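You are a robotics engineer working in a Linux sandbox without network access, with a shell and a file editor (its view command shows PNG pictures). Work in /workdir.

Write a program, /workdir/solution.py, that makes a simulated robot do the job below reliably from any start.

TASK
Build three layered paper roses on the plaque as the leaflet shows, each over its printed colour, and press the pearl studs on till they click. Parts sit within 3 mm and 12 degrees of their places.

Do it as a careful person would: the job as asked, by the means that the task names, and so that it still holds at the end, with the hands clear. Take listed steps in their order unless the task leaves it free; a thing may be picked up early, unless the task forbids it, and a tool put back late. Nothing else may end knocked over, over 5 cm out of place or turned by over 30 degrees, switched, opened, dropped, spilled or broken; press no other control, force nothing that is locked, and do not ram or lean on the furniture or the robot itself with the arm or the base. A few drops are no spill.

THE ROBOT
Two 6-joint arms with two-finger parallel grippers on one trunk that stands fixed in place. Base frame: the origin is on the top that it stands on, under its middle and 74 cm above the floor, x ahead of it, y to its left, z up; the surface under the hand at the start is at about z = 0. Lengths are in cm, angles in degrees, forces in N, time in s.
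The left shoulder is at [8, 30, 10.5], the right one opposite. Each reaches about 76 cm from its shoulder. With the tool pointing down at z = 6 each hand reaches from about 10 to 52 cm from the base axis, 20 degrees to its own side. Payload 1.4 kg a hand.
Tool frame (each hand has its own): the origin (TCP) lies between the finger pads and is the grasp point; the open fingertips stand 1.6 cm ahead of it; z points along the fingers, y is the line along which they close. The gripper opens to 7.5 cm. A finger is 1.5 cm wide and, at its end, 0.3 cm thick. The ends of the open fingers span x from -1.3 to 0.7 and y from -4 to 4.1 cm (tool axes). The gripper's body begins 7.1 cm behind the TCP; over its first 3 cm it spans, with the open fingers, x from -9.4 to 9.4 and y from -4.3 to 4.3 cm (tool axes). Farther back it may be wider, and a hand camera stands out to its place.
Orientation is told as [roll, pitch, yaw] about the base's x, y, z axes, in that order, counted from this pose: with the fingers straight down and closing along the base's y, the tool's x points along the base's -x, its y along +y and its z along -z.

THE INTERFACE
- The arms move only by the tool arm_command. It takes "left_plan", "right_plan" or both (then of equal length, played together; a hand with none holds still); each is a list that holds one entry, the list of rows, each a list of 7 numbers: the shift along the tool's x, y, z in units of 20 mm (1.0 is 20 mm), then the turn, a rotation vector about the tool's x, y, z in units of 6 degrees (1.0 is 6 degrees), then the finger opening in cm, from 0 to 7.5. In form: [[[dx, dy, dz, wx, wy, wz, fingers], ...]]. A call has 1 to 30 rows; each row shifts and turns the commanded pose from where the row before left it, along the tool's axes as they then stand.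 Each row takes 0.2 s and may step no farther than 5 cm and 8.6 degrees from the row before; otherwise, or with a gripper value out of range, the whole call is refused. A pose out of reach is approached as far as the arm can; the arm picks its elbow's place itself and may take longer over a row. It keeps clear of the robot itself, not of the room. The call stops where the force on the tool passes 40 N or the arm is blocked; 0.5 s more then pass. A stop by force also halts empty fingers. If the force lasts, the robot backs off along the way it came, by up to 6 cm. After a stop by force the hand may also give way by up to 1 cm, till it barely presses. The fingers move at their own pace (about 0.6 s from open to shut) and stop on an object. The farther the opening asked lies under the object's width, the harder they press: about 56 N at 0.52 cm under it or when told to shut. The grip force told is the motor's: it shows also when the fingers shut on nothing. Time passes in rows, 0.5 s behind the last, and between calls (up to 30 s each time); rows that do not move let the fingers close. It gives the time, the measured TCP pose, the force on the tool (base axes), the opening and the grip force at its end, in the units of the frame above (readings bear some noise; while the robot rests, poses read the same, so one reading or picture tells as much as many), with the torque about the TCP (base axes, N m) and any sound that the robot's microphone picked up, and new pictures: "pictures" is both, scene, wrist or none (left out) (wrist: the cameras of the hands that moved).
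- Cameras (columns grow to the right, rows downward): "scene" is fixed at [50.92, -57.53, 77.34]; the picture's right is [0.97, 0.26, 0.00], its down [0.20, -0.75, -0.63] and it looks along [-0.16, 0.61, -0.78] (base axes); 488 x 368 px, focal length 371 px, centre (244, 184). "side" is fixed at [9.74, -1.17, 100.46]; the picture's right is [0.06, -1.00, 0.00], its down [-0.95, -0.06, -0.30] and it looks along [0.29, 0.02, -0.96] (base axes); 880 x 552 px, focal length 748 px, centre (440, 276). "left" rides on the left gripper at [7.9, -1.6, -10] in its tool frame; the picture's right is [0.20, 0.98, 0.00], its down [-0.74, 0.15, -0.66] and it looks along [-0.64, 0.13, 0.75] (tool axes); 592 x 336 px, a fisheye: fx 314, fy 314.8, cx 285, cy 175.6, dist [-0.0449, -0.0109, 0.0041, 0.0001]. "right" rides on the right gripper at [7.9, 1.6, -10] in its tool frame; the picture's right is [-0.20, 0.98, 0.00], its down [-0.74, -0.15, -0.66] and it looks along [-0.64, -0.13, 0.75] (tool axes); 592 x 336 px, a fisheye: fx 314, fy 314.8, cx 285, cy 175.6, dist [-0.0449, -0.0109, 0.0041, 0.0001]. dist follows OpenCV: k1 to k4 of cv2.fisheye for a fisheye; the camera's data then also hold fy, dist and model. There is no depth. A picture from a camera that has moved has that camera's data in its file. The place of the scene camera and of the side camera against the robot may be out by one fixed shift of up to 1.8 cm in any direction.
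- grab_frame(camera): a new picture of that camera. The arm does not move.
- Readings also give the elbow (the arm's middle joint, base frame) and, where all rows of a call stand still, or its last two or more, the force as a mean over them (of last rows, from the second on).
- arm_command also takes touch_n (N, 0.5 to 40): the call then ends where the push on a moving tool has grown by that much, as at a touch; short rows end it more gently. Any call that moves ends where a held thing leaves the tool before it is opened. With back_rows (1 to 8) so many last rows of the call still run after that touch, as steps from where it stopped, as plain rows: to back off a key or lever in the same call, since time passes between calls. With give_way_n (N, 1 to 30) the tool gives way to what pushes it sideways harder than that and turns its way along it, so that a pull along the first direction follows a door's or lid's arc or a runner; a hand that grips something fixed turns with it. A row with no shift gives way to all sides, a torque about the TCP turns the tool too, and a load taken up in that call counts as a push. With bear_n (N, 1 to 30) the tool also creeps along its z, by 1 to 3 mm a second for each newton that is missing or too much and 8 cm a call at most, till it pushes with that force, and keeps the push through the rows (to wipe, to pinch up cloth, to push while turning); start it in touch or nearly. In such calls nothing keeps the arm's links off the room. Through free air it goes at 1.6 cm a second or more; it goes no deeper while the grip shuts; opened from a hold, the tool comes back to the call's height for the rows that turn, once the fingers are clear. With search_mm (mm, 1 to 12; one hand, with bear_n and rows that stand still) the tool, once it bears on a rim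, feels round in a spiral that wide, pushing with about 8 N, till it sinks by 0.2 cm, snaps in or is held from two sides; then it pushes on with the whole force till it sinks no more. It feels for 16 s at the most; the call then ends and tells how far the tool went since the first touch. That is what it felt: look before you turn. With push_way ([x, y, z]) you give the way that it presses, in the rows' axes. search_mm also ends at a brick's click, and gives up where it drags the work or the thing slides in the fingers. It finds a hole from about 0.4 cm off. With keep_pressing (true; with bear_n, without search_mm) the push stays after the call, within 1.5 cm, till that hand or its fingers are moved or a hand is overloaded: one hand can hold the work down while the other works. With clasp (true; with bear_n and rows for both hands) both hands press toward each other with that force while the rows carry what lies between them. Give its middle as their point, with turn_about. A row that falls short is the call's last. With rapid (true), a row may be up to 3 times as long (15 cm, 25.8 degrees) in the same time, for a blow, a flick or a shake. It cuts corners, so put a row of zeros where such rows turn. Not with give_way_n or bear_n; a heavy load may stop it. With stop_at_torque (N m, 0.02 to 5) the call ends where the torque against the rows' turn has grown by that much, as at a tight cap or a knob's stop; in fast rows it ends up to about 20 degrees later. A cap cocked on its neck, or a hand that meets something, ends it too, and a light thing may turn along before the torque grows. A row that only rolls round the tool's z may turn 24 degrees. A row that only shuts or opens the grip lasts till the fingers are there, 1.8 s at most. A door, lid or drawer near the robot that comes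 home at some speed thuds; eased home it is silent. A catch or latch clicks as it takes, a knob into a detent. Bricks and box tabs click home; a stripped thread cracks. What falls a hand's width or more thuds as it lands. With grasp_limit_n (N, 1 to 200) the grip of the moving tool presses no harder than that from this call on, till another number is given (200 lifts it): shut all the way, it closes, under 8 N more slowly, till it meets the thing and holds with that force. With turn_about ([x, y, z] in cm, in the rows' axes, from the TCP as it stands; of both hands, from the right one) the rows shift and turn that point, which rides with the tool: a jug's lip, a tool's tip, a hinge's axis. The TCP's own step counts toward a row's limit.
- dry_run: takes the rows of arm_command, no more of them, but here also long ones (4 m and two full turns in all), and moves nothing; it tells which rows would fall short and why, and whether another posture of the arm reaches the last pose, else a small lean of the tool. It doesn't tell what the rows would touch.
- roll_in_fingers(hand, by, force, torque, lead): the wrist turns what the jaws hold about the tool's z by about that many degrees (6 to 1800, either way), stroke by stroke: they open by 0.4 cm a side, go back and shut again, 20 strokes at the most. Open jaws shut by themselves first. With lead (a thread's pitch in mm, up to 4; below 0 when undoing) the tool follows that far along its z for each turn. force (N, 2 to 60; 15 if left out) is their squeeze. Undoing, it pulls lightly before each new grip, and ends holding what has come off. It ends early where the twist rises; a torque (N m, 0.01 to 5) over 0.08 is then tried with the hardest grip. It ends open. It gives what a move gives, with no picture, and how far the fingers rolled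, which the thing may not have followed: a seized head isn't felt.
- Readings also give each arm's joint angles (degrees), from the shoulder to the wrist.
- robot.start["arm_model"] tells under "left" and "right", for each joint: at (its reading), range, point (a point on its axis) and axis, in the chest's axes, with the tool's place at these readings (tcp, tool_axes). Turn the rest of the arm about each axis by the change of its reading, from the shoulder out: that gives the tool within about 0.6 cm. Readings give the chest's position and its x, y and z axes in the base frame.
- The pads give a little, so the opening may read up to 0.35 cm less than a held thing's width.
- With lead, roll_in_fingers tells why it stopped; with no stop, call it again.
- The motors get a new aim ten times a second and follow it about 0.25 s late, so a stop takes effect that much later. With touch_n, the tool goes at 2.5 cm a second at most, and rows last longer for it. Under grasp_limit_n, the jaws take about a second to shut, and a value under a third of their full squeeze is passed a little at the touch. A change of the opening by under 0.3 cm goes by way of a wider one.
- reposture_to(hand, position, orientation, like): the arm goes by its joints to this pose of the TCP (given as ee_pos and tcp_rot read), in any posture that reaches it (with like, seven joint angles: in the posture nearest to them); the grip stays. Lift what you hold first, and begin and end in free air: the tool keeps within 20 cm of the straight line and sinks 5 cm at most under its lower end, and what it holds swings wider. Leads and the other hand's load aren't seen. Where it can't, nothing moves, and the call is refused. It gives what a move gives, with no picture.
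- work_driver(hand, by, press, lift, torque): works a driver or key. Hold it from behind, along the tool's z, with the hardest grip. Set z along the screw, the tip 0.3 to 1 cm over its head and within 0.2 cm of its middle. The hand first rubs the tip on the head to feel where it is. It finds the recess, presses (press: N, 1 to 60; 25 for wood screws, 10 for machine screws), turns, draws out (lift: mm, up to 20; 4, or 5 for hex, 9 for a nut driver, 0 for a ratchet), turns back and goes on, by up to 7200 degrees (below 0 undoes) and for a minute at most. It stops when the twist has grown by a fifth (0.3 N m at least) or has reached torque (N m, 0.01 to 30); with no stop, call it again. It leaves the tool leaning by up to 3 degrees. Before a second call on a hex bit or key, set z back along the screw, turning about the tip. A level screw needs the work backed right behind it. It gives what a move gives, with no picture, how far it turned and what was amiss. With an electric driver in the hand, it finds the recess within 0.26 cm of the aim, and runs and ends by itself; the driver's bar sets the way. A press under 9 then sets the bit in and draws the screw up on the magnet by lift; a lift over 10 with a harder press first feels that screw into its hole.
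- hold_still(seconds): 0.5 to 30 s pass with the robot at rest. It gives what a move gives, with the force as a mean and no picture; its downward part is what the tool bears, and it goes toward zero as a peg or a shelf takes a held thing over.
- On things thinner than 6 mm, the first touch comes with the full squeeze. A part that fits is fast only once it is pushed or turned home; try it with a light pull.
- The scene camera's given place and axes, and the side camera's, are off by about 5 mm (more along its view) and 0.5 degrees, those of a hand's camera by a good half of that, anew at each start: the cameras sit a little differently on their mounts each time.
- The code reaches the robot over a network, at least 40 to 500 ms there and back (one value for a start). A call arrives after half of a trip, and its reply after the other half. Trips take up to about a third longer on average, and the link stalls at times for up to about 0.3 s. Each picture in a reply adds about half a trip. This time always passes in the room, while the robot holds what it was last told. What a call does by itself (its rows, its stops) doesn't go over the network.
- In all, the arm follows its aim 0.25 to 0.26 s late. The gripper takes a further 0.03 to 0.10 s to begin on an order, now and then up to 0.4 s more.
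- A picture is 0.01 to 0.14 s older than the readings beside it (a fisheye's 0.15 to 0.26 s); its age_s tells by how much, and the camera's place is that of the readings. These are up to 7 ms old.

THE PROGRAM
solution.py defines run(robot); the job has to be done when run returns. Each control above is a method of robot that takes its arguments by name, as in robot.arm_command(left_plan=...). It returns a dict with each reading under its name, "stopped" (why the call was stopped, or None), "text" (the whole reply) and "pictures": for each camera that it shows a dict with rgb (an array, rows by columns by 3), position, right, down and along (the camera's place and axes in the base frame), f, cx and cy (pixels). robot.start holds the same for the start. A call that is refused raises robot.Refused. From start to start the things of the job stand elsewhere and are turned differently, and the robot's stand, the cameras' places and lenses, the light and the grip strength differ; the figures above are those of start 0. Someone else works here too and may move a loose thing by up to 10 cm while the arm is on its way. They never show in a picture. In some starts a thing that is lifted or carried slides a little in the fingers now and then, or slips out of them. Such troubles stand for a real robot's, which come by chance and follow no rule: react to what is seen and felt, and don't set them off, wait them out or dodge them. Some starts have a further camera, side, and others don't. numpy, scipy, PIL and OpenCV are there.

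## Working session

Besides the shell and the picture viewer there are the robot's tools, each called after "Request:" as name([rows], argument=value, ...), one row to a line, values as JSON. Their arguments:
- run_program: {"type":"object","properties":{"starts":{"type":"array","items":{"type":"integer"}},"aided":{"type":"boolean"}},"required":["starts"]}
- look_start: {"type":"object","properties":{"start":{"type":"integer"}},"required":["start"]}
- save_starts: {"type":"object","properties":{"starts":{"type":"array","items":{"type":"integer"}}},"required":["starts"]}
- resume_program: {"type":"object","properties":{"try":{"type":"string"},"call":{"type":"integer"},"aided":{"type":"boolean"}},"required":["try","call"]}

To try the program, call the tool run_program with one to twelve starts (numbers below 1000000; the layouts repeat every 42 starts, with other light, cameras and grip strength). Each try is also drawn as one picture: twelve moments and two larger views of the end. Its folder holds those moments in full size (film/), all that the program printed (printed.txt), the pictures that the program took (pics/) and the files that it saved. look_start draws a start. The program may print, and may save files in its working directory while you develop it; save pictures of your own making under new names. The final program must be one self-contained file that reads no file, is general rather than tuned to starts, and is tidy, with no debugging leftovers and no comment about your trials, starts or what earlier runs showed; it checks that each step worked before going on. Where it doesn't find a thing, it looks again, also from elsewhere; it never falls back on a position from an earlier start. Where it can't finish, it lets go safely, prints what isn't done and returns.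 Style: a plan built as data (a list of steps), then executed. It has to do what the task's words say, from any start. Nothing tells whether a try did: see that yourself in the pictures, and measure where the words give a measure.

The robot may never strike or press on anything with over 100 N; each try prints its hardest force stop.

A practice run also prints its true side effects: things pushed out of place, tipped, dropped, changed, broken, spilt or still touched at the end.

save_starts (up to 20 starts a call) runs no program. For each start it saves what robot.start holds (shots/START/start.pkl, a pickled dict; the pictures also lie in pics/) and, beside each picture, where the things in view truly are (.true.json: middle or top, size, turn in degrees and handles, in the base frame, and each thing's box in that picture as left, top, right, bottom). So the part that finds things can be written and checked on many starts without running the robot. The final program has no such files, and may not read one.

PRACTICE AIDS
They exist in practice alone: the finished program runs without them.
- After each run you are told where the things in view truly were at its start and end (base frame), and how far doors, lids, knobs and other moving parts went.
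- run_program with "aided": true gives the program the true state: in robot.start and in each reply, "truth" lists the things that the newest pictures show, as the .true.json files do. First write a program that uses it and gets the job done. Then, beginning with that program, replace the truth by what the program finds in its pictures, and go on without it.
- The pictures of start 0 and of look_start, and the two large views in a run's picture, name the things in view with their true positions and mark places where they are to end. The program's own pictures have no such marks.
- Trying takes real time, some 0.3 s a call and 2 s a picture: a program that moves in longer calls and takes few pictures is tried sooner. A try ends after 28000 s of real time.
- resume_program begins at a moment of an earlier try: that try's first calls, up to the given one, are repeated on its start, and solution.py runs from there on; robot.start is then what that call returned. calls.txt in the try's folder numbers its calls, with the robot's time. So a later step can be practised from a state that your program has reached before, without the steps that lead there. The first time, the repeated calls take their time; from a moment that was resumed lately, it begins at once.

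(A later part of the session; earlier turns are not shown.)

Request:
run_program(starts=[1,3,6,9,15,20,33,36], aided=true)

```text
start 1: the program ran to its end; ended at 650 s after 483 calls; force stops 0; side effects: none; picture: runs/020_start1/film.png
truly, at the start (base frame, cm): rose plaque middle [19.5, -0.4, 2.0], turned -42.0 degrees; paper leaf pair middle [15.4, 31.1, 0.4], turned 124.0 degrees; large pink petal layer middle [32.8, 29.6, 1.2], turned -90.0 degrees; medium pink petal layer middle [20.8, -17.6, 1.2], turned -171.0 degrees; small pink petal layer middle [12.0, -19.1, 0.6], turned -49.0 degrees; paper leaf pair middle [34.2, 38.9, 0.4], turned -171.0 degrees; large yellow petal layer middle [53.5, 31.4, 0.8], turned 179.0 degrees; medium yellow petal layer middle [31.2, -23.8, 1.2], turned 94.0 degrees; small yellow petal layer middle [39.6, -28.3, 1.0], turned 105.0 degrees; paper leaf pair middle [40.7, 27.8, 0.8], turned -135.0 degrees; large purple petal layer middle [12.3, 21.3, 0.8], turned 109.0 degrees; medium purple petal layer middle [37.2, -4.1, 0.8], turned 105.0 degrees; small purple petal layer middle [41.6, -39.9, 0.6], turned -117.0 degrees; pearl stud middle [28.1, -42.5, 0.7], turned -114.0 degrees; pearl stud middle [42.9, -5.7, 0.7], turned -130.0 degrees; pearl stud middle [40.4, 1.1, 0.7], turned 50.0 degrees
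truly, at the end (base frame, cm): rose plaque middle [19.5, -0.4, 2.0], turned -42.0 degrees; paper leaf pair middle [15.4, 31.1, 0.4], turned 124.0 degrees; large pink petal layer middle [13.4, 4.5, 2.9], turned -150.0 degrees; medium pink petal layer middle [13.4, 4.5, 3.3], turned -42.0 degrees; small pink petal layer middle [13.4, 4.5, 3.6], turned 53.0 degrees; paper leaf pair middle [13.4, 4.5, 2.0], turned -166.0 degrees; large yellow petal layer middle [20.7, 1.0, 2.9], turned 138.0 degrees; medium yellow petal layer middle [20.7, 0.9, 3.3], turned 172.0 degrees; small yellow petal layer middle [20.7, 0.9, 3.6], turned 134.0 degrees; paper leaf pair middle [20.7, 0.9, 2.0], turned 149.0 degrees; large purple petal layer middle [12.3, 21.3, 0.8], turned 109.0 degrees; medium purple petal layer middle [37.2, -4.1, 0.8], turned 105.0 degrees; small purple petal layer middle [41.6, -39.9, 0.6], turned -117.0 degrees; pearl stud middle [20.7, 0.9, 4.2], turned -25.0 degrees; pearl stud middle [13.4, 4.5, 4.2], turned -113.0 degrees; letter b block middle [23.8, 56.2, 1.6], turned -90.0 degrees
Not done: mount leaf purple: no hand can take it
Not done: mount large purple: the part below it is missing
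Not done: mount medium purple: the part below it is missing
pink small: the right arm stopped: out of reach; trying again
Not done: mount small purple: the part below it is missing
Not done: mount stud purple: the part below it is missing
lepi+1 leye+1 lapi+1 laye+1 mepi+1 meye+1 smpi-13 smye+0 stpi-1 stye-3 cpu 47 pics 134

start 3: the program ran to its end; ended at 853 s after 649 calls; force stops 0; side effects: none; picture: runs/020_start3/film.png
truly, at the start (base frame, cm): rose plaque middle [36.7, -4.9, 2.0], turned -92.0 degrees; paper leaf pair middle [19.5, 31.1, 0.4], turned -55.0 degrees; large pink petal layer middle [33.1, 14.1, 1.2], turned 107.0 degrees; medium pink petal layer middle [35.7, -45.4, 0.8], turned -153.0 degrees; small pink petal layer middle [29.1, -34.0, 1.0], turned -82.0 degrees; paper leaf pair middle [59.2, 30.3, 0.4], turned -125.0 degrees; large yellow petal layer middle [39.3, 27.7, 1.2], turned 100.0 degrees; medium yellow petal layer middle [21.9, -41.1, 0.9], turned -115.0 degrees; small yellow petal layer middle [49.0, -25.4, 1.0], turned -70.0 degrees; paper leaf pair middle [50.3, 15.8, 0.8], turned 62.0 degrees; large purple petal layer middle [15.6, 2.6, 0.8], turned 86.0 degrees; medium purple petal layer middle [19.2, -8.4, 0.8], turned -167.0 degrees; small purple petal layer middle [49.1, -8.2, 0.6], turned 33.0 degrees; pearl stud middle [65.0, -31.3, 0.7], turned 97.0 degrees; pearl stud middle [26.3, -15.9, 0.7], turned 179.0 degrees; pearl stud middle [28.3, -23.9, 1.1], turned -27.0 degrees
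truly, at the end (base frame, cm): rose plaque middle [36.7, -4.8, 2.0], turned -91.0 degrees; paper leaf pair middle [36.5, 3.0, 2.0], turned -37.0 degrees; large pink petal layer middle [36.5, 3.0, 2.9], turned 161.0 degrees; medium pink petal layer middle [36.5, 3.0, 3.3], turned -164.0 degrees; small pink petal layer middle [36.5, 3.0, 3.6], turned 88.0 degrees; paper leaf pair middle [36.1, -12.6, 2.0], turned 33.0 degrees; large yellow petal layer middle [38.5, -4.8, 2.9], turned -128.0 degrees; medium yellow petal layer middle [38.5, -4.8, 3.3], turned -18.0 degrees; small yellow petal layer middle [38.5, -4.9, 3.6], turned -61.0 degrees; paper leaf pair middle [38.4, -4.9, 2.0], turned -83.0 degrees; large purple petal layer middle [36.1, -12.6, 2.9], turned 17.0 degrees; medium purple petal layer middle [36.0, -12.6, 3.3], turned -163.0 degrees; small purple petal layer middle [36.1, -12.6, 3.6], turned -57.0 degrees; pearl stud middle [65.0, -31.3, 0.7], turned 97.0 degrees; pearl stud middle [26.3, -15.9, 0.7], turned 179.0 degrees; pearl stud middle [28.3, -23.9, 1.1], turned -27.0 degrees
Not done: mount stud pink: no hand can take it
Not done: mount stud yellow: no hand can take it
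Not done: mount stud purple: no hand can take it
lepi+0 leye+0 lepu+0 lapi+0 laye+1 lapu+0 mepi+0 meye+0 mepu+0 smpi+0 smye-6 smpu-2 cpu 56 pics 161

start 6: the program ran to its end; ended at 1186 s after 939 calls; force stops 0; side effects: none; picture: runs/020_start6/film.png
truly, at the start (base frame, cm): rose plaque middle [34.8, 4.9, 2.0], turned -90.0 degrees; paper leaf pair middle [46.9, 24.4, 0.8], turned 177.0 degrees; large pink petal layer middle [32.8, 37.4, 1.2], turned -32.0 degrees; medium pink petal layer middle [49.7, -34.8, 0.8], turned 163.0 degrees; small pink petal layer middle [11.9, -14.5, 0.6], turned -146.0 degrees; paper leaf pair middle [17.5, 31.9, 0.4], turned -64.0 degrees; large yellow petal layer middle [48.9, 31.9, 1.2], turned 68.0 degrees; medium yellow petal layer middle [33.2, -20.5, 1.2], turned -102.0 degrees; small yellow petal layer middle [8.8, -0.7, 0.6], turned -30.0 degrees; paper leaf pair middle [21.8, 4.2, 0.4], turned 114.0 degrees; large purple petal layer middle [18.9, 16.2, 0.8], turned -111.0 degrees; medium purple petal layer middle [39.9, -19.6, 1.2], turned -15.0 degrees; small purple petal layer middle [48.8, 0.9, 0.6], turned -68.0 degrees; pearl stud middle [38.5, -32.7, 0.7], turned 96.0 degrees; pearl stud middle [51.0, -7.5, 0.7], turned -77.0 degrees; pearl stud middle [43.9, -3.3, 0.7], turned -100.0 degrees
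truly, at the end (base frame, cm): rose plaque middle [34.8, 4.9, 2.0], turned -90.0 degrees; paper leaf pair middle [36.6, 5.0, 2.0], turned 101.0 degrees; large pink petal layer middle [34.4, 12.7, 2.9], turned 110.0 degrees; medium pink petal layer middle [34.4, 12.7, 3.3], turned -115.0 degrees; small pink petal layer middle [34.4, 12.7, 3.6], turned -160.0 degrees; paper leaf pair middle [34.4, 12.7, 2.0], turned -46.0 degrees; large yellow petal layer middle [36.6, 5.0, 2.9], turned 55.0 degrees; medium yellow petal layer middle [36.6, 5.0, 3.3], turned 98.0 degrees; small yellow petal layer middle [36.6, 4.9, 3.6], turned 76.0 degrees; paper leaf pair middle [34.5, -2.9, 2.0], turned 35.0 degrees; large purple petal layer middle [34.5, -2.9, 2.9], turned -53.0 degrees; medium purple petal layer middle [34.4, -2.9, 3.3], turned -20.0 degrees; small purple petal layer middle [34.5, -2.9, 3.6], turned 90.0 degrees; pearl stud middle [34.3, 12.7, 4.2], turned -89.0 degrees; pearl stud middle [36.6, 4.9, 4.2], turned -109.0 degrees; pearl stud middle [34.5, -2.9, 4.2], turned -37.0 degrees
yellow small: the left arm stopped: out of reach; trying again
yellow small: the right arm stopped: out of reach; trying again
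purple stud: it doesn't go over the pin; trying again
lepi+1 leye+0 lepu+0 lapi+0 laye+1 lapu+1 mepi+0 meye+1 mepu+0 smpi-4 smye+1 smpu+2 stpi+1 stye+1 stpu+3 cpu 70 pics 218

start 9: the program ran to its end; ended at 156 s after 68 calls; force stops 0; side effects: none; picture: runs/020_start9/film.png
truly, at the start (base frame, cm): rose plaque middle [31.8, 15.5, 2.0], turned -114.0 degrees; paper leaf pair middle [14.0, 34.8, 0.4], turned -96.0 degrees; large pink petal layer middle [37.8, 44.6, 1.2], turned -90.0 degrees; medium pink petal layer middle [10.2, -5.8, 0.8], turned 105.0 degrees; small pink petal layer middle [42.0, -6.5, 1.0], turned -159.0 degrees; paper leaf pair middle [41.2, 35.4, 0.8], turned -24.0 degrees; large yellow petal layer middle [60.4, 44.7, 0.8], turned -6.0 degrees; medium yellow petal layer middle [13.2, -15.7, 0.8], turned 72.0 degrees; small yellow petal layer middle [50.6, 4.9, 0.6], turned -84.0 degrees; paper leaf pair middle [50.1, 22.3, 0.4], turned 57.0 degrees; large purple petal layer middle [44.2, 53.0, 0.8], turned -87.0 degrees; medium purple petal layer middle [36.6, -27.2, 0.8], turned -20.0 degrees; small purple petal layer middle [47.7, -25.4, 0.6], turned 117.0 degrees; pearl stud middle [24.0, -16.4, 1.1], turned 120.0 degrees; pearl stud middle [32.9, -9.1, 1.1], turned -46.0 degrees; pearl stud middle [31.6, -14.9, 1.1], turned 14.0 degrees
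truly, at the end (base frame, cm): rose plaque middle [31.8, 15.5, 2.0], turned -114.0 degrees; paper leaf pair middle [14.0, 34.8, 0.4], turned -96.0 degrees; large pink petal layer middle [37.8, 44.6, 1.2], turned -90.0 degrees; medium pink petal layer middle [10.2, -5.8, 0.8], turned 105.0 degrees; small pink petal layer middle [42.0, -6.5, 1.0], turned -159.0 degrees; paper leaf pair middle [41.2, 35.4, 0.8], turned -24.0 degrees; large yellow petal layer middle [60.4, 44.7, 0.8], turned -6.0 degrees; medium yellow petal layer middle [13.2, -15.7, 0.8], turned 72.0 degrees; small yellow petal layer middle [50.6, 4.9, 0.6], turned -84.0 degrees; paper leaf pair middle [50.1, 22.3, 0.4], turned 57.0 degrees; large purple petal layer middle [44.2, 53.0, 0.8], turned -87.0 degrees; medium purple petal layer middle [36.6, -27.2, 0.8], turned -20.0 degrees; small purple petal layer middle [47.7, -25.4, 0.6], turned 117.0 degrees; pearl stud middle [24.0, -16.4, 1.1], turned 120.0 degrees; pearl stud middle [32.9, -9.1, 1.1], turned -46.0 degrees; pearl stud middle [31.6, -14.9, 1.1], turned 14.0 degrees
Not done: mount leaf pink: no hand can take it
Not done: mount leaf yellow: no hand can take it
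Not done: mount leaf purple: no hand can take it
Not done: mount large pink: the part below it is missing
Not done: mount large yellow: the part below it is missing
Not done: mount large purple: the part below it is missing
Not done: mount medium pink: the part below it is missing
Not done: mount medium yellow: the part below it is missing
Not done: mount medium purple: the part below it is missing
Not done: mount small pink: the part below it is missing
Not done: mount small yellow: the part below it is missing
Not done: mount small purple: the part below it is missing
Not done: mount stud pink: the part below it is missing
Not done: mount stud yellow: the part below it is missing
Not done: mount stud purple: the part below it is missing
 cpu 18 pics 24

start 15: the program ran to its end; ended at 673 s after 522 calls; force stops 0; side effects: none; picture: runs/020_start15/film.png
truly, at the start (base frame, cm): rose plaque middle [35.8, -9.5, 2.0], turned -90.0 degrees; paper leaf pair middle [24.8, 21.1, 0.8], turned -79.0 degrees; large pink petal layer middle [36.9, 21.5, 1.2], turned 12.0 degrees; medium pink petal layer middle [50.2, -49.6, 0.8], turned 96.0 degrees; small pink petal layer middle [23.0, -18.9, 0.6], turned 111.0 degrees; paper leaf pair middle [48.6, -4.5, 0.4], turned 25.0 degrees; large yellow petal layer middle [48.8, 18.8, 1.2], turned -29.0 degrees; medium yellow petal layer middle [15.9, -13.3, 0.8], turned 74.0 degrees; small yellow petal layer middle [36.3, -37.8, 1.0], turned -44.0 degrees; paper leaf pair middle [9.4, -1.1, 0.4], turned 132.0 degrees; large purple petal layer middle [21.4, -4.8, 0.8], turned 73.0 degrees; medium purple petal layer middle [38.9, -28.1, 1.2], turned 103.0 degrees; small purple petal layer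 middle [47.8, -16.2, 0.6], turned -133.0 degrees; pearl stud middle [27.5, -52.2, 0.7], turned 17.0 degrees; pearl stud middle [25.9, -30.9, 1.1], turned 32.0 degrees; brass wedge middle [40.8, 37.8, 1.5], turned -94.0 degrees
truly, at the end (base frame, cm): rose plaque middle [35.8, -9.5, 2.0], turned -90.0 degrees; paper leaf pair middle [35.4, -1.7, 2.0], turned -36.0 degrees; large pink petal layer middle [35.4, -1.7, 2.9], turned -53.0 degrees; medium pink petal layer middle [35.4, -1.7, 3.3], turned 131.0 degrees; small pink petal layer middle [35.5, -1.7, 3.6], turned 85.0 degrees; paper leaf pair middle [37.6, -9.6, 2.0], turned 100.0 degrees; large yellow petal layer middle [37.5, -9.5, 2.9], turned -126.0 degrees; medium yellow petal layer middle [37.6, -9.5, 3.3], turned 54.0 degrees; small yellow petal layer middle [37.6, -9.5, 3.6], turned 18.0 degrees; paper leaf pair middle [9.4, -1.1, 0.4], turned 132.0 degrees; large purple petal layer middle [21.4, -4.8, 0.8], turned 73.0 degrees; medium purple petal layer middle [38.9, -28.1, 1.2], turned 103.0 degrees; small purple petal layer middle [47.8, -16.2, 0.6], turned -133.0 degrees; pearl stud middle [55.7, -39.2, 0.7], turned -158.0 degrees; pearl stud middle [27.5, -52.2, 0.7], turned 17.0 degrees; pearl stud middle [25.9, -30.9, 1.1], turned 32.0 degrees
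pink leaf: it isn't under the hand; trying again
purple leaf: the right arm stopped: out of reach; trying again
Not done: mount leaf purple: no hand can take it
Not done: mount large purple: the part below it is missing
Not done: mount medium purple: the part below it is missing
Not done: mount small purple: the part below it is missing
Not done: mount stud pink: no hand can take it
Not done: mount stud yellow: no hand can take it
Not done: mount stud purple: the part below it is missing
lepi-1 leye+0 lapi+0 laye+0 mepi+0 meye+0 smpi-5 smye+0 cpu 48 pics 123

start 20: the program ran to its end; ended at 1676 s after 977 calls; force stops 0; side effects: none; picture: runs/020_start20/film.png
truly, at the start (base frame, cm): rose plaque middle [30.8, -9.5, 2.0], turned -90.0 degrees; paper leaf pair middle [17.2, -5.0, 0.4], turned 119.0 degrees; large pink petal layer middle [30.3, 21.4, 1.2], turned 15.0 degrees; medium pink petal layer middle [30.1, -30.3, 1.2], turned 0.0 degrees; paper leaf pair middle [41.5, 9.8, 0.8], turned 179.0 degrees; large yellow petal layer middle [41.5, 22.1, 1.2], turned -166.0 degrees; medium yellow petal layer middle [43.8, -35.4, 1.2], turned 112.0 degrees; small yellow petal layer middle [45.3, 1.1, 0.6], turned 103.0 degrees; paper leaf pair middle [52.4, 24.5, 0.4], turned 174.0 degrees; large purple petal layer middle [20.4, 20.7, 1.2], turned -15.0 degrees; medium purple petal layer middle [24.9, -39.5, 1.2], turned -90.0 degrees; small purple petal layer middle [15.3, -13.5, 0.6], turned 0.0 degrees; pearl stud middle [22.7, -33.6, 1.1], turned -55.0 degrees; pearl stud middle [36.8, -25.1, 0.8], turned 67.0 degrees; pearl stud middle [40.4, -7.3, 0.7], turned -107.0 degrees; letter e block middle [41.8, 37.8, 1.6], turned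 -79.0 degrees
truly, at the end (base frame, cm): rose plaque middle [30.8, -9.5, 2.0], turned -90.0 degrees; paper leaf pair middle [30.4, -17.3, 2.0], turned 35.0 degrees; large pink petal layer middle [30.4, -1.7, 2.9], turned 18.0 degrees; medium pink petal layer middle [30.4, -1.7, 3.3], turned 54.0 degrees; small pink petal layer middle [27.8, -7.9, 2.2], turned 13.0 degrees; large yellow petal layer middle [32.7, -9.5, 2.9], turned -125.0 degrees; medium yellow petal layer middle [32.7, -9.5, 3.4], turned 131.0 degrees; small yellow petal layer middle [33.7, -9.1, 3.9], turned -151.0 degrees; paper leaf pair middle [32.6, -9.5, 2.0], turned 100.0 degrees; large purple petal layer middle [30.4, -17.3, 2.9], turned 162.0 degrees; medium purple petal layer middle [30.4, -17.3, 3.3], turned -18.0 degrees; small purple petal layer middle [30.4, -17.3, 3.6], turned -51.0 degrees; pearl stud middle [22.7, -33.6, 1.1], turned -55.0 degrees; pearl stud middle [36.8, -25.1, 0.8], turned 67.0 degrees; pearl stud middle [30.4, -17.3, 4.2], turned -126.0 degrees; letter b block middle [23.8, 46.2, 1.6], turned -90.0 degrees
pink small: the right arm stopped: stopped in row 12 (right hand): the held thing left the tool; the commanded pose is now the measured one; trying again
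pink small: it slipped out of the fingers; trying again
Not done: mount small pink: it isn't to be found
yellow small: the left arm stopped: stopped in row 4 (left hand): the held thing left the tool; the commanded pose is now the measured one; trying again
yellow small: it slipped out of the fingers; trying again
Not done: mount small yellow: it isn't to be found
Not done: mount stud pink: the part below it is missing
Not done: mount stud yellow: the part below it is missing
lepi+0 leye+0 lepu+0 lapi+0 laye+1 lapu+0 mepi+0 meye+0 mepu+1 smpu-1 stpu+4 cpu 96 pics 242

start 33: the program ran to its end; ended at 139 s after 64 calls; force stops 0; side effects: none; picture: runs/020_start33/film.png
truly, at the start (base frame, cm): rose plaque middle [25.2, 5.4, 2.0], turned 122.0 degrees; paper leaf pair middle [26.6, 26.8, 0.8], turned -2.0 degrees; large pink petal layer middle [46.2, 14.7, 0.8], turned 160.0 degrees; medium pink petal layer middle [46.9, 3.9, 0.8], turned -128.0 degrees; small pink petal layer middle [26.8, -21.2, 1.0], turned 153.0 degrees; paper leaf pair middle [27.4, 34.5, 0.8], turned 159.0 degrees; large yellow petal layer middle [52.4, 41.6, 1.0], turned -146.0 degrees; medium yellow petal layer middle [33.7, -37.5, 0.8], turned 143.0 degrees; small yellow petal layer middle [18.7, -20.3, 0.6], turned -147.0 degrees; paper leaf pair middle [63.2, 32.3, 0.4], turned 8.0 degrees; large purple petal layer middle [45.7, 28.5, 1.2], turned -4.0 degrees; medium purple petal layer middle [57.3, -20.4, 0.8], turned 175.0 degrees; small purple petal layer middle [14.3, -12.8, 0.6], turned 163.0 degrees; pearl stud middle [42.0, -11.5, 1.2], turned -68.0 degrees; pearl stud middle [60.9, -26.7, 0.7], turned 137.0 degrees; pearl stud middle [36.0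, -30.2, 0.8], turned 160.0 degrees
truly, at the end (base frame, cm): rose plaque middle [25.2, 5.4, 2.0], turned 122.0 degrees; paper leaf pair middle [26.6, 26.8, 0.8], turned -2.0 degrees; large pink petal layer middle [46.2, 14.7, 0.8], turned 160.0 degrees; medium pink petal layer middle [46.9, 3.9, 0.8], turned -128.0 degrees; small pink petal layer middle [26.8, -21.2, 1.0], turned 153.0 degrees; paper leaf pair middle [27.4, 34.5, 0.8], turned 159.0 degrees; large yellow petal layer middle [52.4, 41.6, 1.0], turned -146.0 degrees; medium yellow petal layer middle [33.7, -37.5, 0.8], turned 143.0 degrees; small yellow petal layer middle [18.7, -20.3, 0.6], turned -147.0 degrees; paper leaf pair middle [63.2, 32.3, 0.4], turned 8.0 degrees; large purple petal layer middle [45.7, 28.5, 1.2], turned -4.0 degrees; medium purple petal layer middle [57.3, -20.4, 0.8], turned 175.0 degrees; small purple petal layer middle [14.3, -12.8, 0.6], turned 163.0 degrees; pearl stud middle [42.0, -11.5, 1.2], turned -68.0 degrees; pearl stud middle [60.9, -26.7, 0.7], turned 137.0 degrees; pearl stud middle [36.0, -30.2, 0.8], turned 160.0 degrees
Not done: mount leaf pink: no hand can take it
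Not done: mount leaf yellow: no hand can take it
Not done: mount leaf purple: no hand can take it
Not done: mount large pink: the part below it is missing
Not done: mount large yellow: the part below it is missing
Not done: mount large purple: the part below it is missing
Not done: mount medium pink: the part below it is missing
Not done: mount medium yellow: the part below it is missing
Not done: mount medium purple: the part below it is missing
Not done: mount small pink: the part below it is missing
Not done: mount small yellow: the part below it is missing
Not done: mount small purple: the part below it is missing
Not done: mount stud pink: the part below it is missing
Not done: mount stud yellow: the part below it is missing
Not done: mount stud purple: the part below it is missing
 cpu 18 pics 23

start 36: the program ran to its end; ended at 714 s after 536 calls; force stops 1, the hardest at 40 N; side effects: none; picture: runs/020_start36/film.png
truly, at the start (base frame, cm): rose plaque middle [29.4, 5.6, 2.0], turned -25.0 degrees; paper leaf pair middle [28.9, 25.9, 0.8], turned 43.0 degrees; large pink petal layer middle [15.7, 28.9, 1.3], turned -179.0 degrees; medium pink petal layer middle [30.4, -34.1, 0.8], turned 159.0 degrees; small pink petal layer middle [13.1, -25.5, 0.6], turned -169.0 degrees; paper leaf pair middle [58.7, 33.2, 0.4], turned 2.0 degrees; large yellow petal layer middle [36.5, 37.9, 1.2], turned -87.0 degrees; medium yellow petal layer middle [44.0, -18.0, 1.2], turned -52.0 degrees; small yellow petal layer middle [19.9, -12.4, 1.1], turned -88.0 degrees; paper leaf pair middle [38.2, 26.5, 0.8], turned 3.0 degrees; large purple petal layer middle [18.6, 37.6, 1.3], turned -160.0 degrees; medium purple petal layer middle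 [35.9, -26.3, 1.2], turned -129.0 degrees; small purple petal layer middle [30.9, -19.3, 1.0], turned 130.0 degrees; pearl stud middle [18.9, -22.6, 1.1], turned 35.0 degrees; pearl stud middle [42.9, -8.7, 0.7], turned 38.0 degrees; pearl stud middle [34.9, -14.5, 1.1], turned -51.0 degrees
truly, at the end (base frame, cm): rose plaque middle [29.4, 5.6, 2.0], turned -25.0 degrees; paper leaf pair middle [30.2, 7.2, 2.0], turned -14.0 degrees; large pink petal layer middle [15.6, 29.1, 1.3], turned -178.0 degrees; medium pink petal layer middle [30.4, -34.1, 0.8], turned 159.0 degrees; small pink petal layer middle [13.1, -25.5, 0.6], turned -169.0 degrees; paper leaf pair middle [9.5, 55.7, 0.4], turned 74.0 degrees; large yellow petal layer middle [30.2, 7.2, 2.9], turned -129.0 degrees; medium yellow petal layer middle [28.6, 3.4, 2.7], turned 144.0 degrees; small yellow petal layer middle [19.9, -12.4, 1.1], turned -88.0 degrees; paper leaf pair middle [22.1, 8.5, 2.0], turned 31.0 degrees; large purple petal layer middle [18.3, 37.8, 1.3], turned -160.0 degrees; medium purple petal layer middle [35.9, -26.3, 1.2], turned -129.0 degrees; small purple petal layer middle [30.9, -19.3, 1.0], turned 130.0 degrees; pearl stud middle [18.9, -22.6, 1.1], turned 35.0 degrees; pearl stud middle [42.9, -8.7, 0.7], turned 38.0 degrees; pearl stud middle [34.9, -14.5, 1.1], turned -51.0 degrees
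purple leaf: it isn't under the hand; trying again
purple leaf: it isn't under the hand; trying again
purple leaf: it isn't under the hand; trying again
purple leaf: it isn't under the hand; trying again
purple leaf: it isn't under the hand; trying again
purple leaf: the left arm stopped: stopped in row 4 (left hand): the force on the tool passed its limit at 40 N (the readings are from after the stop); the commanded pose is now the measured one; trying again
Not done: mount leaf purple: it didn't get on its pin
pink large: the left arm stopped: stopped in row 19 (left hand): the arm was blocked (arm near the robot's body); the commanded pose is now the measured one; trying again
Not done: mount large pink: no hand can take it
Not done: mount large purple: the part below it is missing
Not done: mount medium pink: the part below it is missing
yellow medium: the right arm stopped: stopped in row 3 (right hand): the held thing left the tool; the commanded pose is now the measured one; trying again
yellow medium: it slipped out of the fingers; trying again
Not done: mount medium yellow: it isn't to be found
Not done: mount medium purple: the part below it is missing
Not done: mount small pink: the part below it is missing
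Not done: mount small yellow: the part below it is missing
Not done: mount small purple: the part below it is missing
Not done: mount stud pink: the part below it is missing
Not done: mount stud yellow: the part below it is missing
Not done: mount stud purple: the part below it is missing
lepi+1 leye+0 laye+0 cpu 57 pics 130
```

```bash
cd /workdir && wc -l src/*.py devlog.py && cat src/a_geom.py src/b_view.py
```

```text
  184 src/a_geom.py
  152 src/b_view.py
  161 src/c_parts.py
  126 src/d_plaque.py
  206 src/e_arm.py
  157 src/f_room.py
  113 src/g_spot.py
   78 src/h_grasp.py
  395 src/i_build.py
   69 devlog.py
 1641 total
"""Builds three layered paper roses on the pins of a plaque and presses the pearl studs on.

Lengths are in cm and angles in radians. A pose is a 4 x 4 matrix.
"""
import itertools
from collections import namedtuple

import cv2
import numpy as np
from scipy import ndimage
from scipy.linalg import block_diag
from scipy.optimize import least_squares
from scipy.spatial.transform import Rotation

DEG = np.pi / 180
X, Y, Z = np.eye(3)
TOOL_DOWN = np.diag([-1.0, 1.0, -1.0])
norm = np.linalg.norm


# ---------------------------------------------------------------- poses and cameras

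def turn(vector):
    return cv2.Rodrigues(np.asarray(vector, float))[0]


def turn_vector(rotation):
    return Rotation.from_matrix(rotation[:3, :3]).as_rotvec()


def pose(rotation=None, at=(0, 0, 0)):
    result = np.eye(4)
    if rotation is not None:
        result[:3, :3] = rotation[:3, :3]
    result[:3, 3] = at
    return result


def inverse(frame):
    return pose(frame.T, -frame[:3, :3].T @ frame[:3, 3])


def carry(frame, points):
    return np.asarray(points, float) @ frame[:3, :3].T + frame[:3, 3]


def nudged(frame, step):
    """The frame shifted and turned along its own axes."""
    return frame @ pose(turn(step[3:6]), step[:3])


def offset(frame, other):
    """The step that nudges frame onto other."""
    between = inverse(frame) @ other
    return np.r_[between[:3, 3], turn_vector(between)]


def raised(frame, height):
    return pose(at=Z * height) @ frame


def heading(frame):
    return np.arctan2(frame[1, 0] - frame[0, 1], frame[0, 0] + frame[1, 1])


def lean(frame):
    return np.arccos(np.clip(frame[2, 2], -1, 1))


def levelled(frame, height):
    return pose(turn(Z * heading(frame)), [*frame[:2, 3], height])


def scatter(shift, tilt, spin):
    """The covariance of a step, from its usual shift (one or three values), tilt and turn."""
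    return np.diag(np.r_[np.broadcast_to(shift, 3), tilt, tilt, spin] ** 2)


def wrap(angle, period=2 * np.pi):
    return (angle + period / 2) % period - period / 2


def unit(vectors):
    return vectors / np.maximum(norm(vectors, axis=-1, keepdims=True), 1e-9)


class Lens:
    """Maps between pixels and directions in a camera's own frame."""

    def __init__(self, data):
        self.focal = np.array([data["f"], data.get("fy", data["f"])])
        self.centre = np.array([data["cx"], data["cy"]])
        self.bend = np.r_[np.asarray(data["dist"])[::-1], 1] if data.get("model") == "fisheye" else None
        self.size = np.array(data["rgb"].shape[1::-1])

    def pixels(self, points):
        points = np.asarray(points, float)
        if self.bend is None:
            scale = 1 / np.maximum(points[..., 2], 1e-6)
        else:
            radius = np.maximum(norm(points[..., :2], axis=-1), 1e-9)
            angle = np.arctan2(radius, points[..., 2])
            scale = angle * np.polyval(self.bend, angle ** 2) / radius
        return self.centre + self.focal * points[..., :2] * scale[..., None]

    def rays(self, pixels):
        flat = (np.asarray(pixels, float) - self.centre) / self.focal
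        radius = norm(flat, axis=-1, keepdims=True)
        angle = np.arctan(radius)
        if self.bend is not None:
            for _ in range(8):
                angle = radius / np.polyval(self.bend, angle ** 2)
        return np.concatenate([unit(flat) * np.sin(angle), np.cos(angle)], axis=-1)


def camera_pose(data):
    axes = Rotation.from_matrix(np.array([data["right"], data["down"], data["along"]]).T)
    return pose(axes.as_matrix(), data["position"])


# ---------------------------------------------------------------- arm geometry

class Linkage:
    """One arm's geometry. Its joints are: swing, shoulder, elbow, wrist pitch, wrist roll, spin."""

    def __init__(self, model, chest):
        used = [0, 1, 3, 4, 5, 6]
        points, axes = np.array(model["point"])[used] + chest, unit(np.array(model["axis"])[used])
        self.base = points[0, :2]
        self.side = np.sign(self.base[1])
        self.signs = np.array([-self.side, 1, 1, 1, self.side, self.side])
        self.limits = np.sort(self.from_reading(np.array(model["range"]).T), axis=0)
        joints = self.from_reading(model["at"])
        self.shoulder = np.array([norm(points[1, :2] - self.base), 0, points[1, 2]])
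        self.upper, self.fore = norm(points[2] - points[1]), norm(points[3] - points[2])
        self.crook = np.arccos((points[3, 2] - points[2, 2]) / self.fore) - joints[1] - joints[2]
        wrist = points[4] + axes[4] * ((points[5] - points[4]) @ axes[4])
        self.neck = norm(wrist - points[3])
        self.wrist = np.array(model["tool_axes"]) @ (wrist - model["tcp"] - chest)

    def from_reading(self, degrees):
        return (np.asarray(degrees)[..., [0, 1, 3, 4, 5, 6]] - [0, 0, 0, 0, 90, 0]) * self.signs * DEG

    def chain(self, joints):
        """The places of shoulder, elbow and wrist pitch joint, the wrist's frame and the tool's."""
        swing, shoulder, elbow, pitch, roll, spin = joints
        plane = pose(turn(Z * swing), [*self.base, 0])
        middle = self.shoulder + turn(Y * shoulder) @ Z * self.upper
        end = middle + turn(Y * (shoulder + elbow + self.crook)) @ Z * self.fore
        pitched = turn(Y * (shoulder + elbow + pitch - np.pi))
        wrist = plane @ pose(pitched, end - pitched @ Z * self.neck)
        tool = wrist @ pose(turn(X * roll) @ turn(Z * spin) @ TOOL_DOWN) @ pose(at=-self.wrist)
        return carry(plane, [self.shoulder, middle, end]), wrist, tool

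    def tool(self, joints):
        return self.chain(joints)[2]

    def jacobian(self, joints):
        """The tool's shift and turn, in base axes, for each joint's turn."""
        places, wrist, tool = self.chain(joints)
        axes = np.array([Z, *[wrist[:3, 1]] * 3, wrist[:3, 0], -tool[:3, 2]])
        points = np.array([[*self.base, 0], *places, wrist[:3, 3], wrist[:3, 3]])
        return np.r_[np.cross(axes, tool[:3, 3] - points).T, axes.T]

    def solve(self, tool):
        """The joints for a tool pose, limits aside, or None where the arm is too short."""
        wrist = carry(tool, self.wrist) - [*self.base, 0]
        swing = np.arctan2(wrist[1], wrist[0])
        rest = turn(-Z * swing) @ tool[:3, :3] @ TOOL_DOWN
        pitched = np.arctan2(rest[0, 2], rest[2, 2])
        roll, spin = -np.arcsin(np.clip(rest[1, 2], -1, 1)), np.arctan2(rest[1, 0], rest[1, 1])
        out = norm(wrist[:2]) + self.neck * np.sin(pitched) - self.shoulder[0]
        up = wrist[2] + self.neck * np.cos(pitched) - self.shoulder[2]
        cosine = (out ** 2 + up ** 2 - self.upper ** 2 - self.fore ** 2) / (2 * self.upper * self.fore)
        if abs(cosine) > 1:
            return None
        bent = np.arccos(cosine)
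        shoulder = np.arctan2(out, up) - np.arctan2(self.fore * np.sin(bent), self.upper + self.fore * cosine)
        elbow = bent - self.crook
        return np.array([swing, shoulder, elbow, pitched + np.pi - shoulder - elbow, roll, spin])

    def room(self, joints):
        """How far the joints are from their nearest limit."""
        return min((joints - self.limits[0]).min(), (self.limits[1] - joints).min())


# ---------------------------------------------------------------- pictures and edges

# One finger's outline in the tool frame, with y counted from its pad.
FINGER_EDGES = [((0.637, 2.375, -5.11), (0.627, 0.754, -1.2), 12),
                ((0.627, 0.754, -1.2), (0.614, 0.245, 1.69), 8),
                ((0.54, 0.14, 1.59), (0.54, 0.04, 1.59), 2),
                ((-0.636, -0.055, 1.351), (-5.474, 0.261, -3.943), 12)]
FINGER_SOLIDS = [[(0.6, 0, 1.62), (0.6, 0.27, 1.62), (-0.5, 0, 1.6), (-0.5, 0.27, 1.6),
                  (0.63, 0, -1.2), (0.63, 0.76, -1.2), (-3, 0.05, -1.2), (-3, 0.76, -1.2)],
                 [(0.63, 0, -1.2), (0.63, 0.76, -1.2), (-3, 0.05, -1.2), (0.64, 2.45, -5.1),
                  (0.7, 2.7, -6.5), (0.7, 0.2, -7.5), (0.7, 2.7, -8.5), (-8.4, 0.35, -7.2)]]
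FINGERTIP = 1.6
STEP = 0.25


class View:
    """A picture with its lens, its place (frame) and the pixels that the hand leaves free."""

    def __init__(self, data):
        self.rgb = np.asarray(data["rgb"], np.float32)
        self.lens = Lens(data)
        self.frame = camera_pose(data)
        self.free = cv2.erode((self.rgb.max(2) > 4).astype(np.uint8), np.ones((7, 7)),
                              borderType=cv2.BORDER_CONSTANT, borderValue=0)

    def hide(self, points, margin=2):
        """Takes the outline of these points (camera frame) out of the free pixels."""
        hull = cv2.convexHull(np.round(self.lens.pixels(points)).astype(np.int32))
        cv2.fillConvexPoly(self.free, hull, 0)
        cv2.polylines(self.free, [hull], True, 0, 2 * margin + 1)

    def hide_fingers(self, mount, opening):
        for side in (-1, 1):
            for solid in FINGER_SOLIDS:
                self.hide(carry(inverse(mount), (solid + Y * opening / 2) * [1, side, 1]))
        rail = [(x, y, z) for x, z in ((0.7, -6.3), (0.7, -9), (-6, -9)) for y in np.linspace(-6.5, 6.5, 9)]
        self.hide(carry(inverse(mount), rail))

    def hide_arm(self, base, places):
        """Hides an arm's links, given by the places of its joints."""
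        line = np.concatenate([np.linspace(*pair, 9) for pair in zip([[*base, 3], *places], places)])
        ball = 4.6 * unit(np.array(list(itertools.product((-1, 0, 1), repeat=3))))
        for middle in carry(inverse(self.frame), line):
            if middle[2] > 2 and norm(middle) > 6:
                self.hide(middle + ball)

    def sample(self, pixels, image=None):
        image = self.rgb if image is None else image
        grid = np.asarray(pixels, np.float32)
        if not grid.size:
            return np.zeros(grid.shape[:-1] + image.shape[2:], image.dtype)
        found = cv2.remap(image, grid.reshape(len(grid), -1, 2), None, cv2.INTER_LINEAR)
        return found.reshape(grid.shape[:-1] + image.shape[2:])

    def shows(self, pixels):
        return self.sample(np.round(pixels), self.free) > 0

    def pixels(self, points):
        return self.lens.pixels(carry(inverse(self.frame), points))

    def on_level(self, pixels, height):
        rays = self.lens.rays(pixels) @ self.frame[:3, :3].T
        return self.frame[:3, 3] + rays * (height - self.frame[2, 3]) / np.minimum(rays[..., 2:], -1e-3)

    def search(self, pixels, normals, reach, strength):
        """Looks along each normal for the peak of strength(colours); gives its offset and if it is one."""
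        steps = np.arange(-reach - 4, reach + 4 + STEP / 2, STEP)
        grid = pixels[:, None] + normals[:, None] * steps[:, None]
        score = strength(self.sample(grid))
        peak = (score >= np.roll(score, 1, 1)) & (score >= np.roll(score, -1, 1)) & (score > 1)
        peak &= (np.roll(score, 1, 1) > 0) & (np.roll(score, -1, 1) > 0) & (abs(steps) <= reach) & self.shows(grid)
        best = np.clip((peak * score / (1 + (steps / reach) ** 2)).argmax(1), 1, len(steps) - 2)
        rows = np.arange(len(pixels))
        before, at, after = (score[rows, best + k] for k in (-1, 0, 1))
        fine = 0.5 * (before - after) / np.minimum(before - 2 * at + after, -1e-9)
        return steps[best] + STEP * np.clip(fine, -1, 1), peak[rows, best]


def slope(colours, blur=0.75):
    return ndimage.gaussian_filter1d(colours, blur / STEP, axis=1, order=1) / STEP


def beside(colours, pixels):
    """The colours so many pixels farther along the normal."""
    return np.roll(colours, -round(pixels / STEP), axis=1)


def robust_fit(misfit, start, scale, prior, rounds=4):
    """Gauss-Newton with outlier weights on misfit(x), none on prior(x); gives x and its information."""
    x = np.array(start, float)
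    for _ in range(rounds):
        soft, firm = misfit(x), prior(x)
        both = np.r_[soft, firm]
        jacobian = np.array([(np.r_[misfit(x + d), prior(x + d)] - both) / 1e-5 for d in np.eye(len(x)) * 1e-5]).T
        weight = np.r_[1 / (scale ** 2 + soft ** 2), np.ones(len(firm))]
        information = jacobian.T @ (jacobian * weight[:, None])
        x -= np.linalg.solve(information, jacobian.T @ (weight * both))
    return x, information


def edge_normals(lens, points, tangents):
    pixels = lens.pixels(points)
    along = unit(lens.pixels(points + 0.01 * tangents) - pixels)
    return pixels, np.c_[along[:, 1], -along[:, 0]]


def find_mount(given, views):
    """The hand camera's true pose in the tool frame, from the fingers' outline at several openings."""
    def dark_to_light(colours):
        grey = colours.mean(2)
        return slope(grey) / 6 * (beside(grey, -2) < 95)

    def outline(opening):
        points, tangents = [], []
        for side in (-1, 1):
            for start, end, count in FINGER_EDGES[:4 if opening > 3.5 else 3]:
                start, end = (np.array([start, end]) + Y * opening / 2) * [1, side, 1]
                points += list(start + np.linspace(0.12, 0.88, count)[:, None] * (end - start))
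                tangents += [side * (start - end)] * count
        return np.array(points), np.array(tangents)

    def refine(step, reaches):
        for reach in reaches:
            back, matches = inverse(nudged(given, step)), []
            for view in views:
                points, tangents = outline(view.width)
                pixels, normals = edge_normals(lens, carry(back, points), tangents @ back[:3, :3].T)
                shift, found = view.search(pixels, normals, reach, dark_to_light)
                matches.append(np.c_[points, pixels + normals * shift[:, None], normals][found])
            matches = np.concatenate(matches)

            def misfit(x):
                pixels = lens.pixels(carry(inverse(nudged(given, x)), matches[:, :3]))
                return ((pixels - matches[:, 3:5]) * matches[:, 5:]).sum(1)

            step, _ = robust_fit(misfit, step, max(0.5, reach / 5), lambda x: x / np.repeat([0.3, 0.4 * DEG], 3))
        return (abs(misfit(step)) < 0.6).sum(), step

    lens = views[0].lens
    guesses = [np.zeros(6)] + [np.r_[axis * sign * 0.6, 0, 0, 0] for axis in (X, Y, Z) for sign in (-1, 1)]
    fits = [refine(guess, (24, 12, 6, 3, 2)) for guess in guesses]
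    return nudged(given, max(fits, key=lambda fit: fit[0])[1])


def white_balance(views):
    """The gains that give the green table top its usual colour."""
    colours = np.concatenate([cv2.blur(view.rgb, (5, 5))[view.free > 0][::7] for view in views])
    ratios = (colours / colours[:, 1:2].clip(1))[(colours[:, 1] > 70) & (colours.max(1) < 235)]
    table = ratios[abs(ratios[:, 0] + ratios[:, 2] - 1.72) < 0.12]
    return (np.array([0.86, 1, 0.86]) / np.median(table, axis=0)).astype(np.float32)
```

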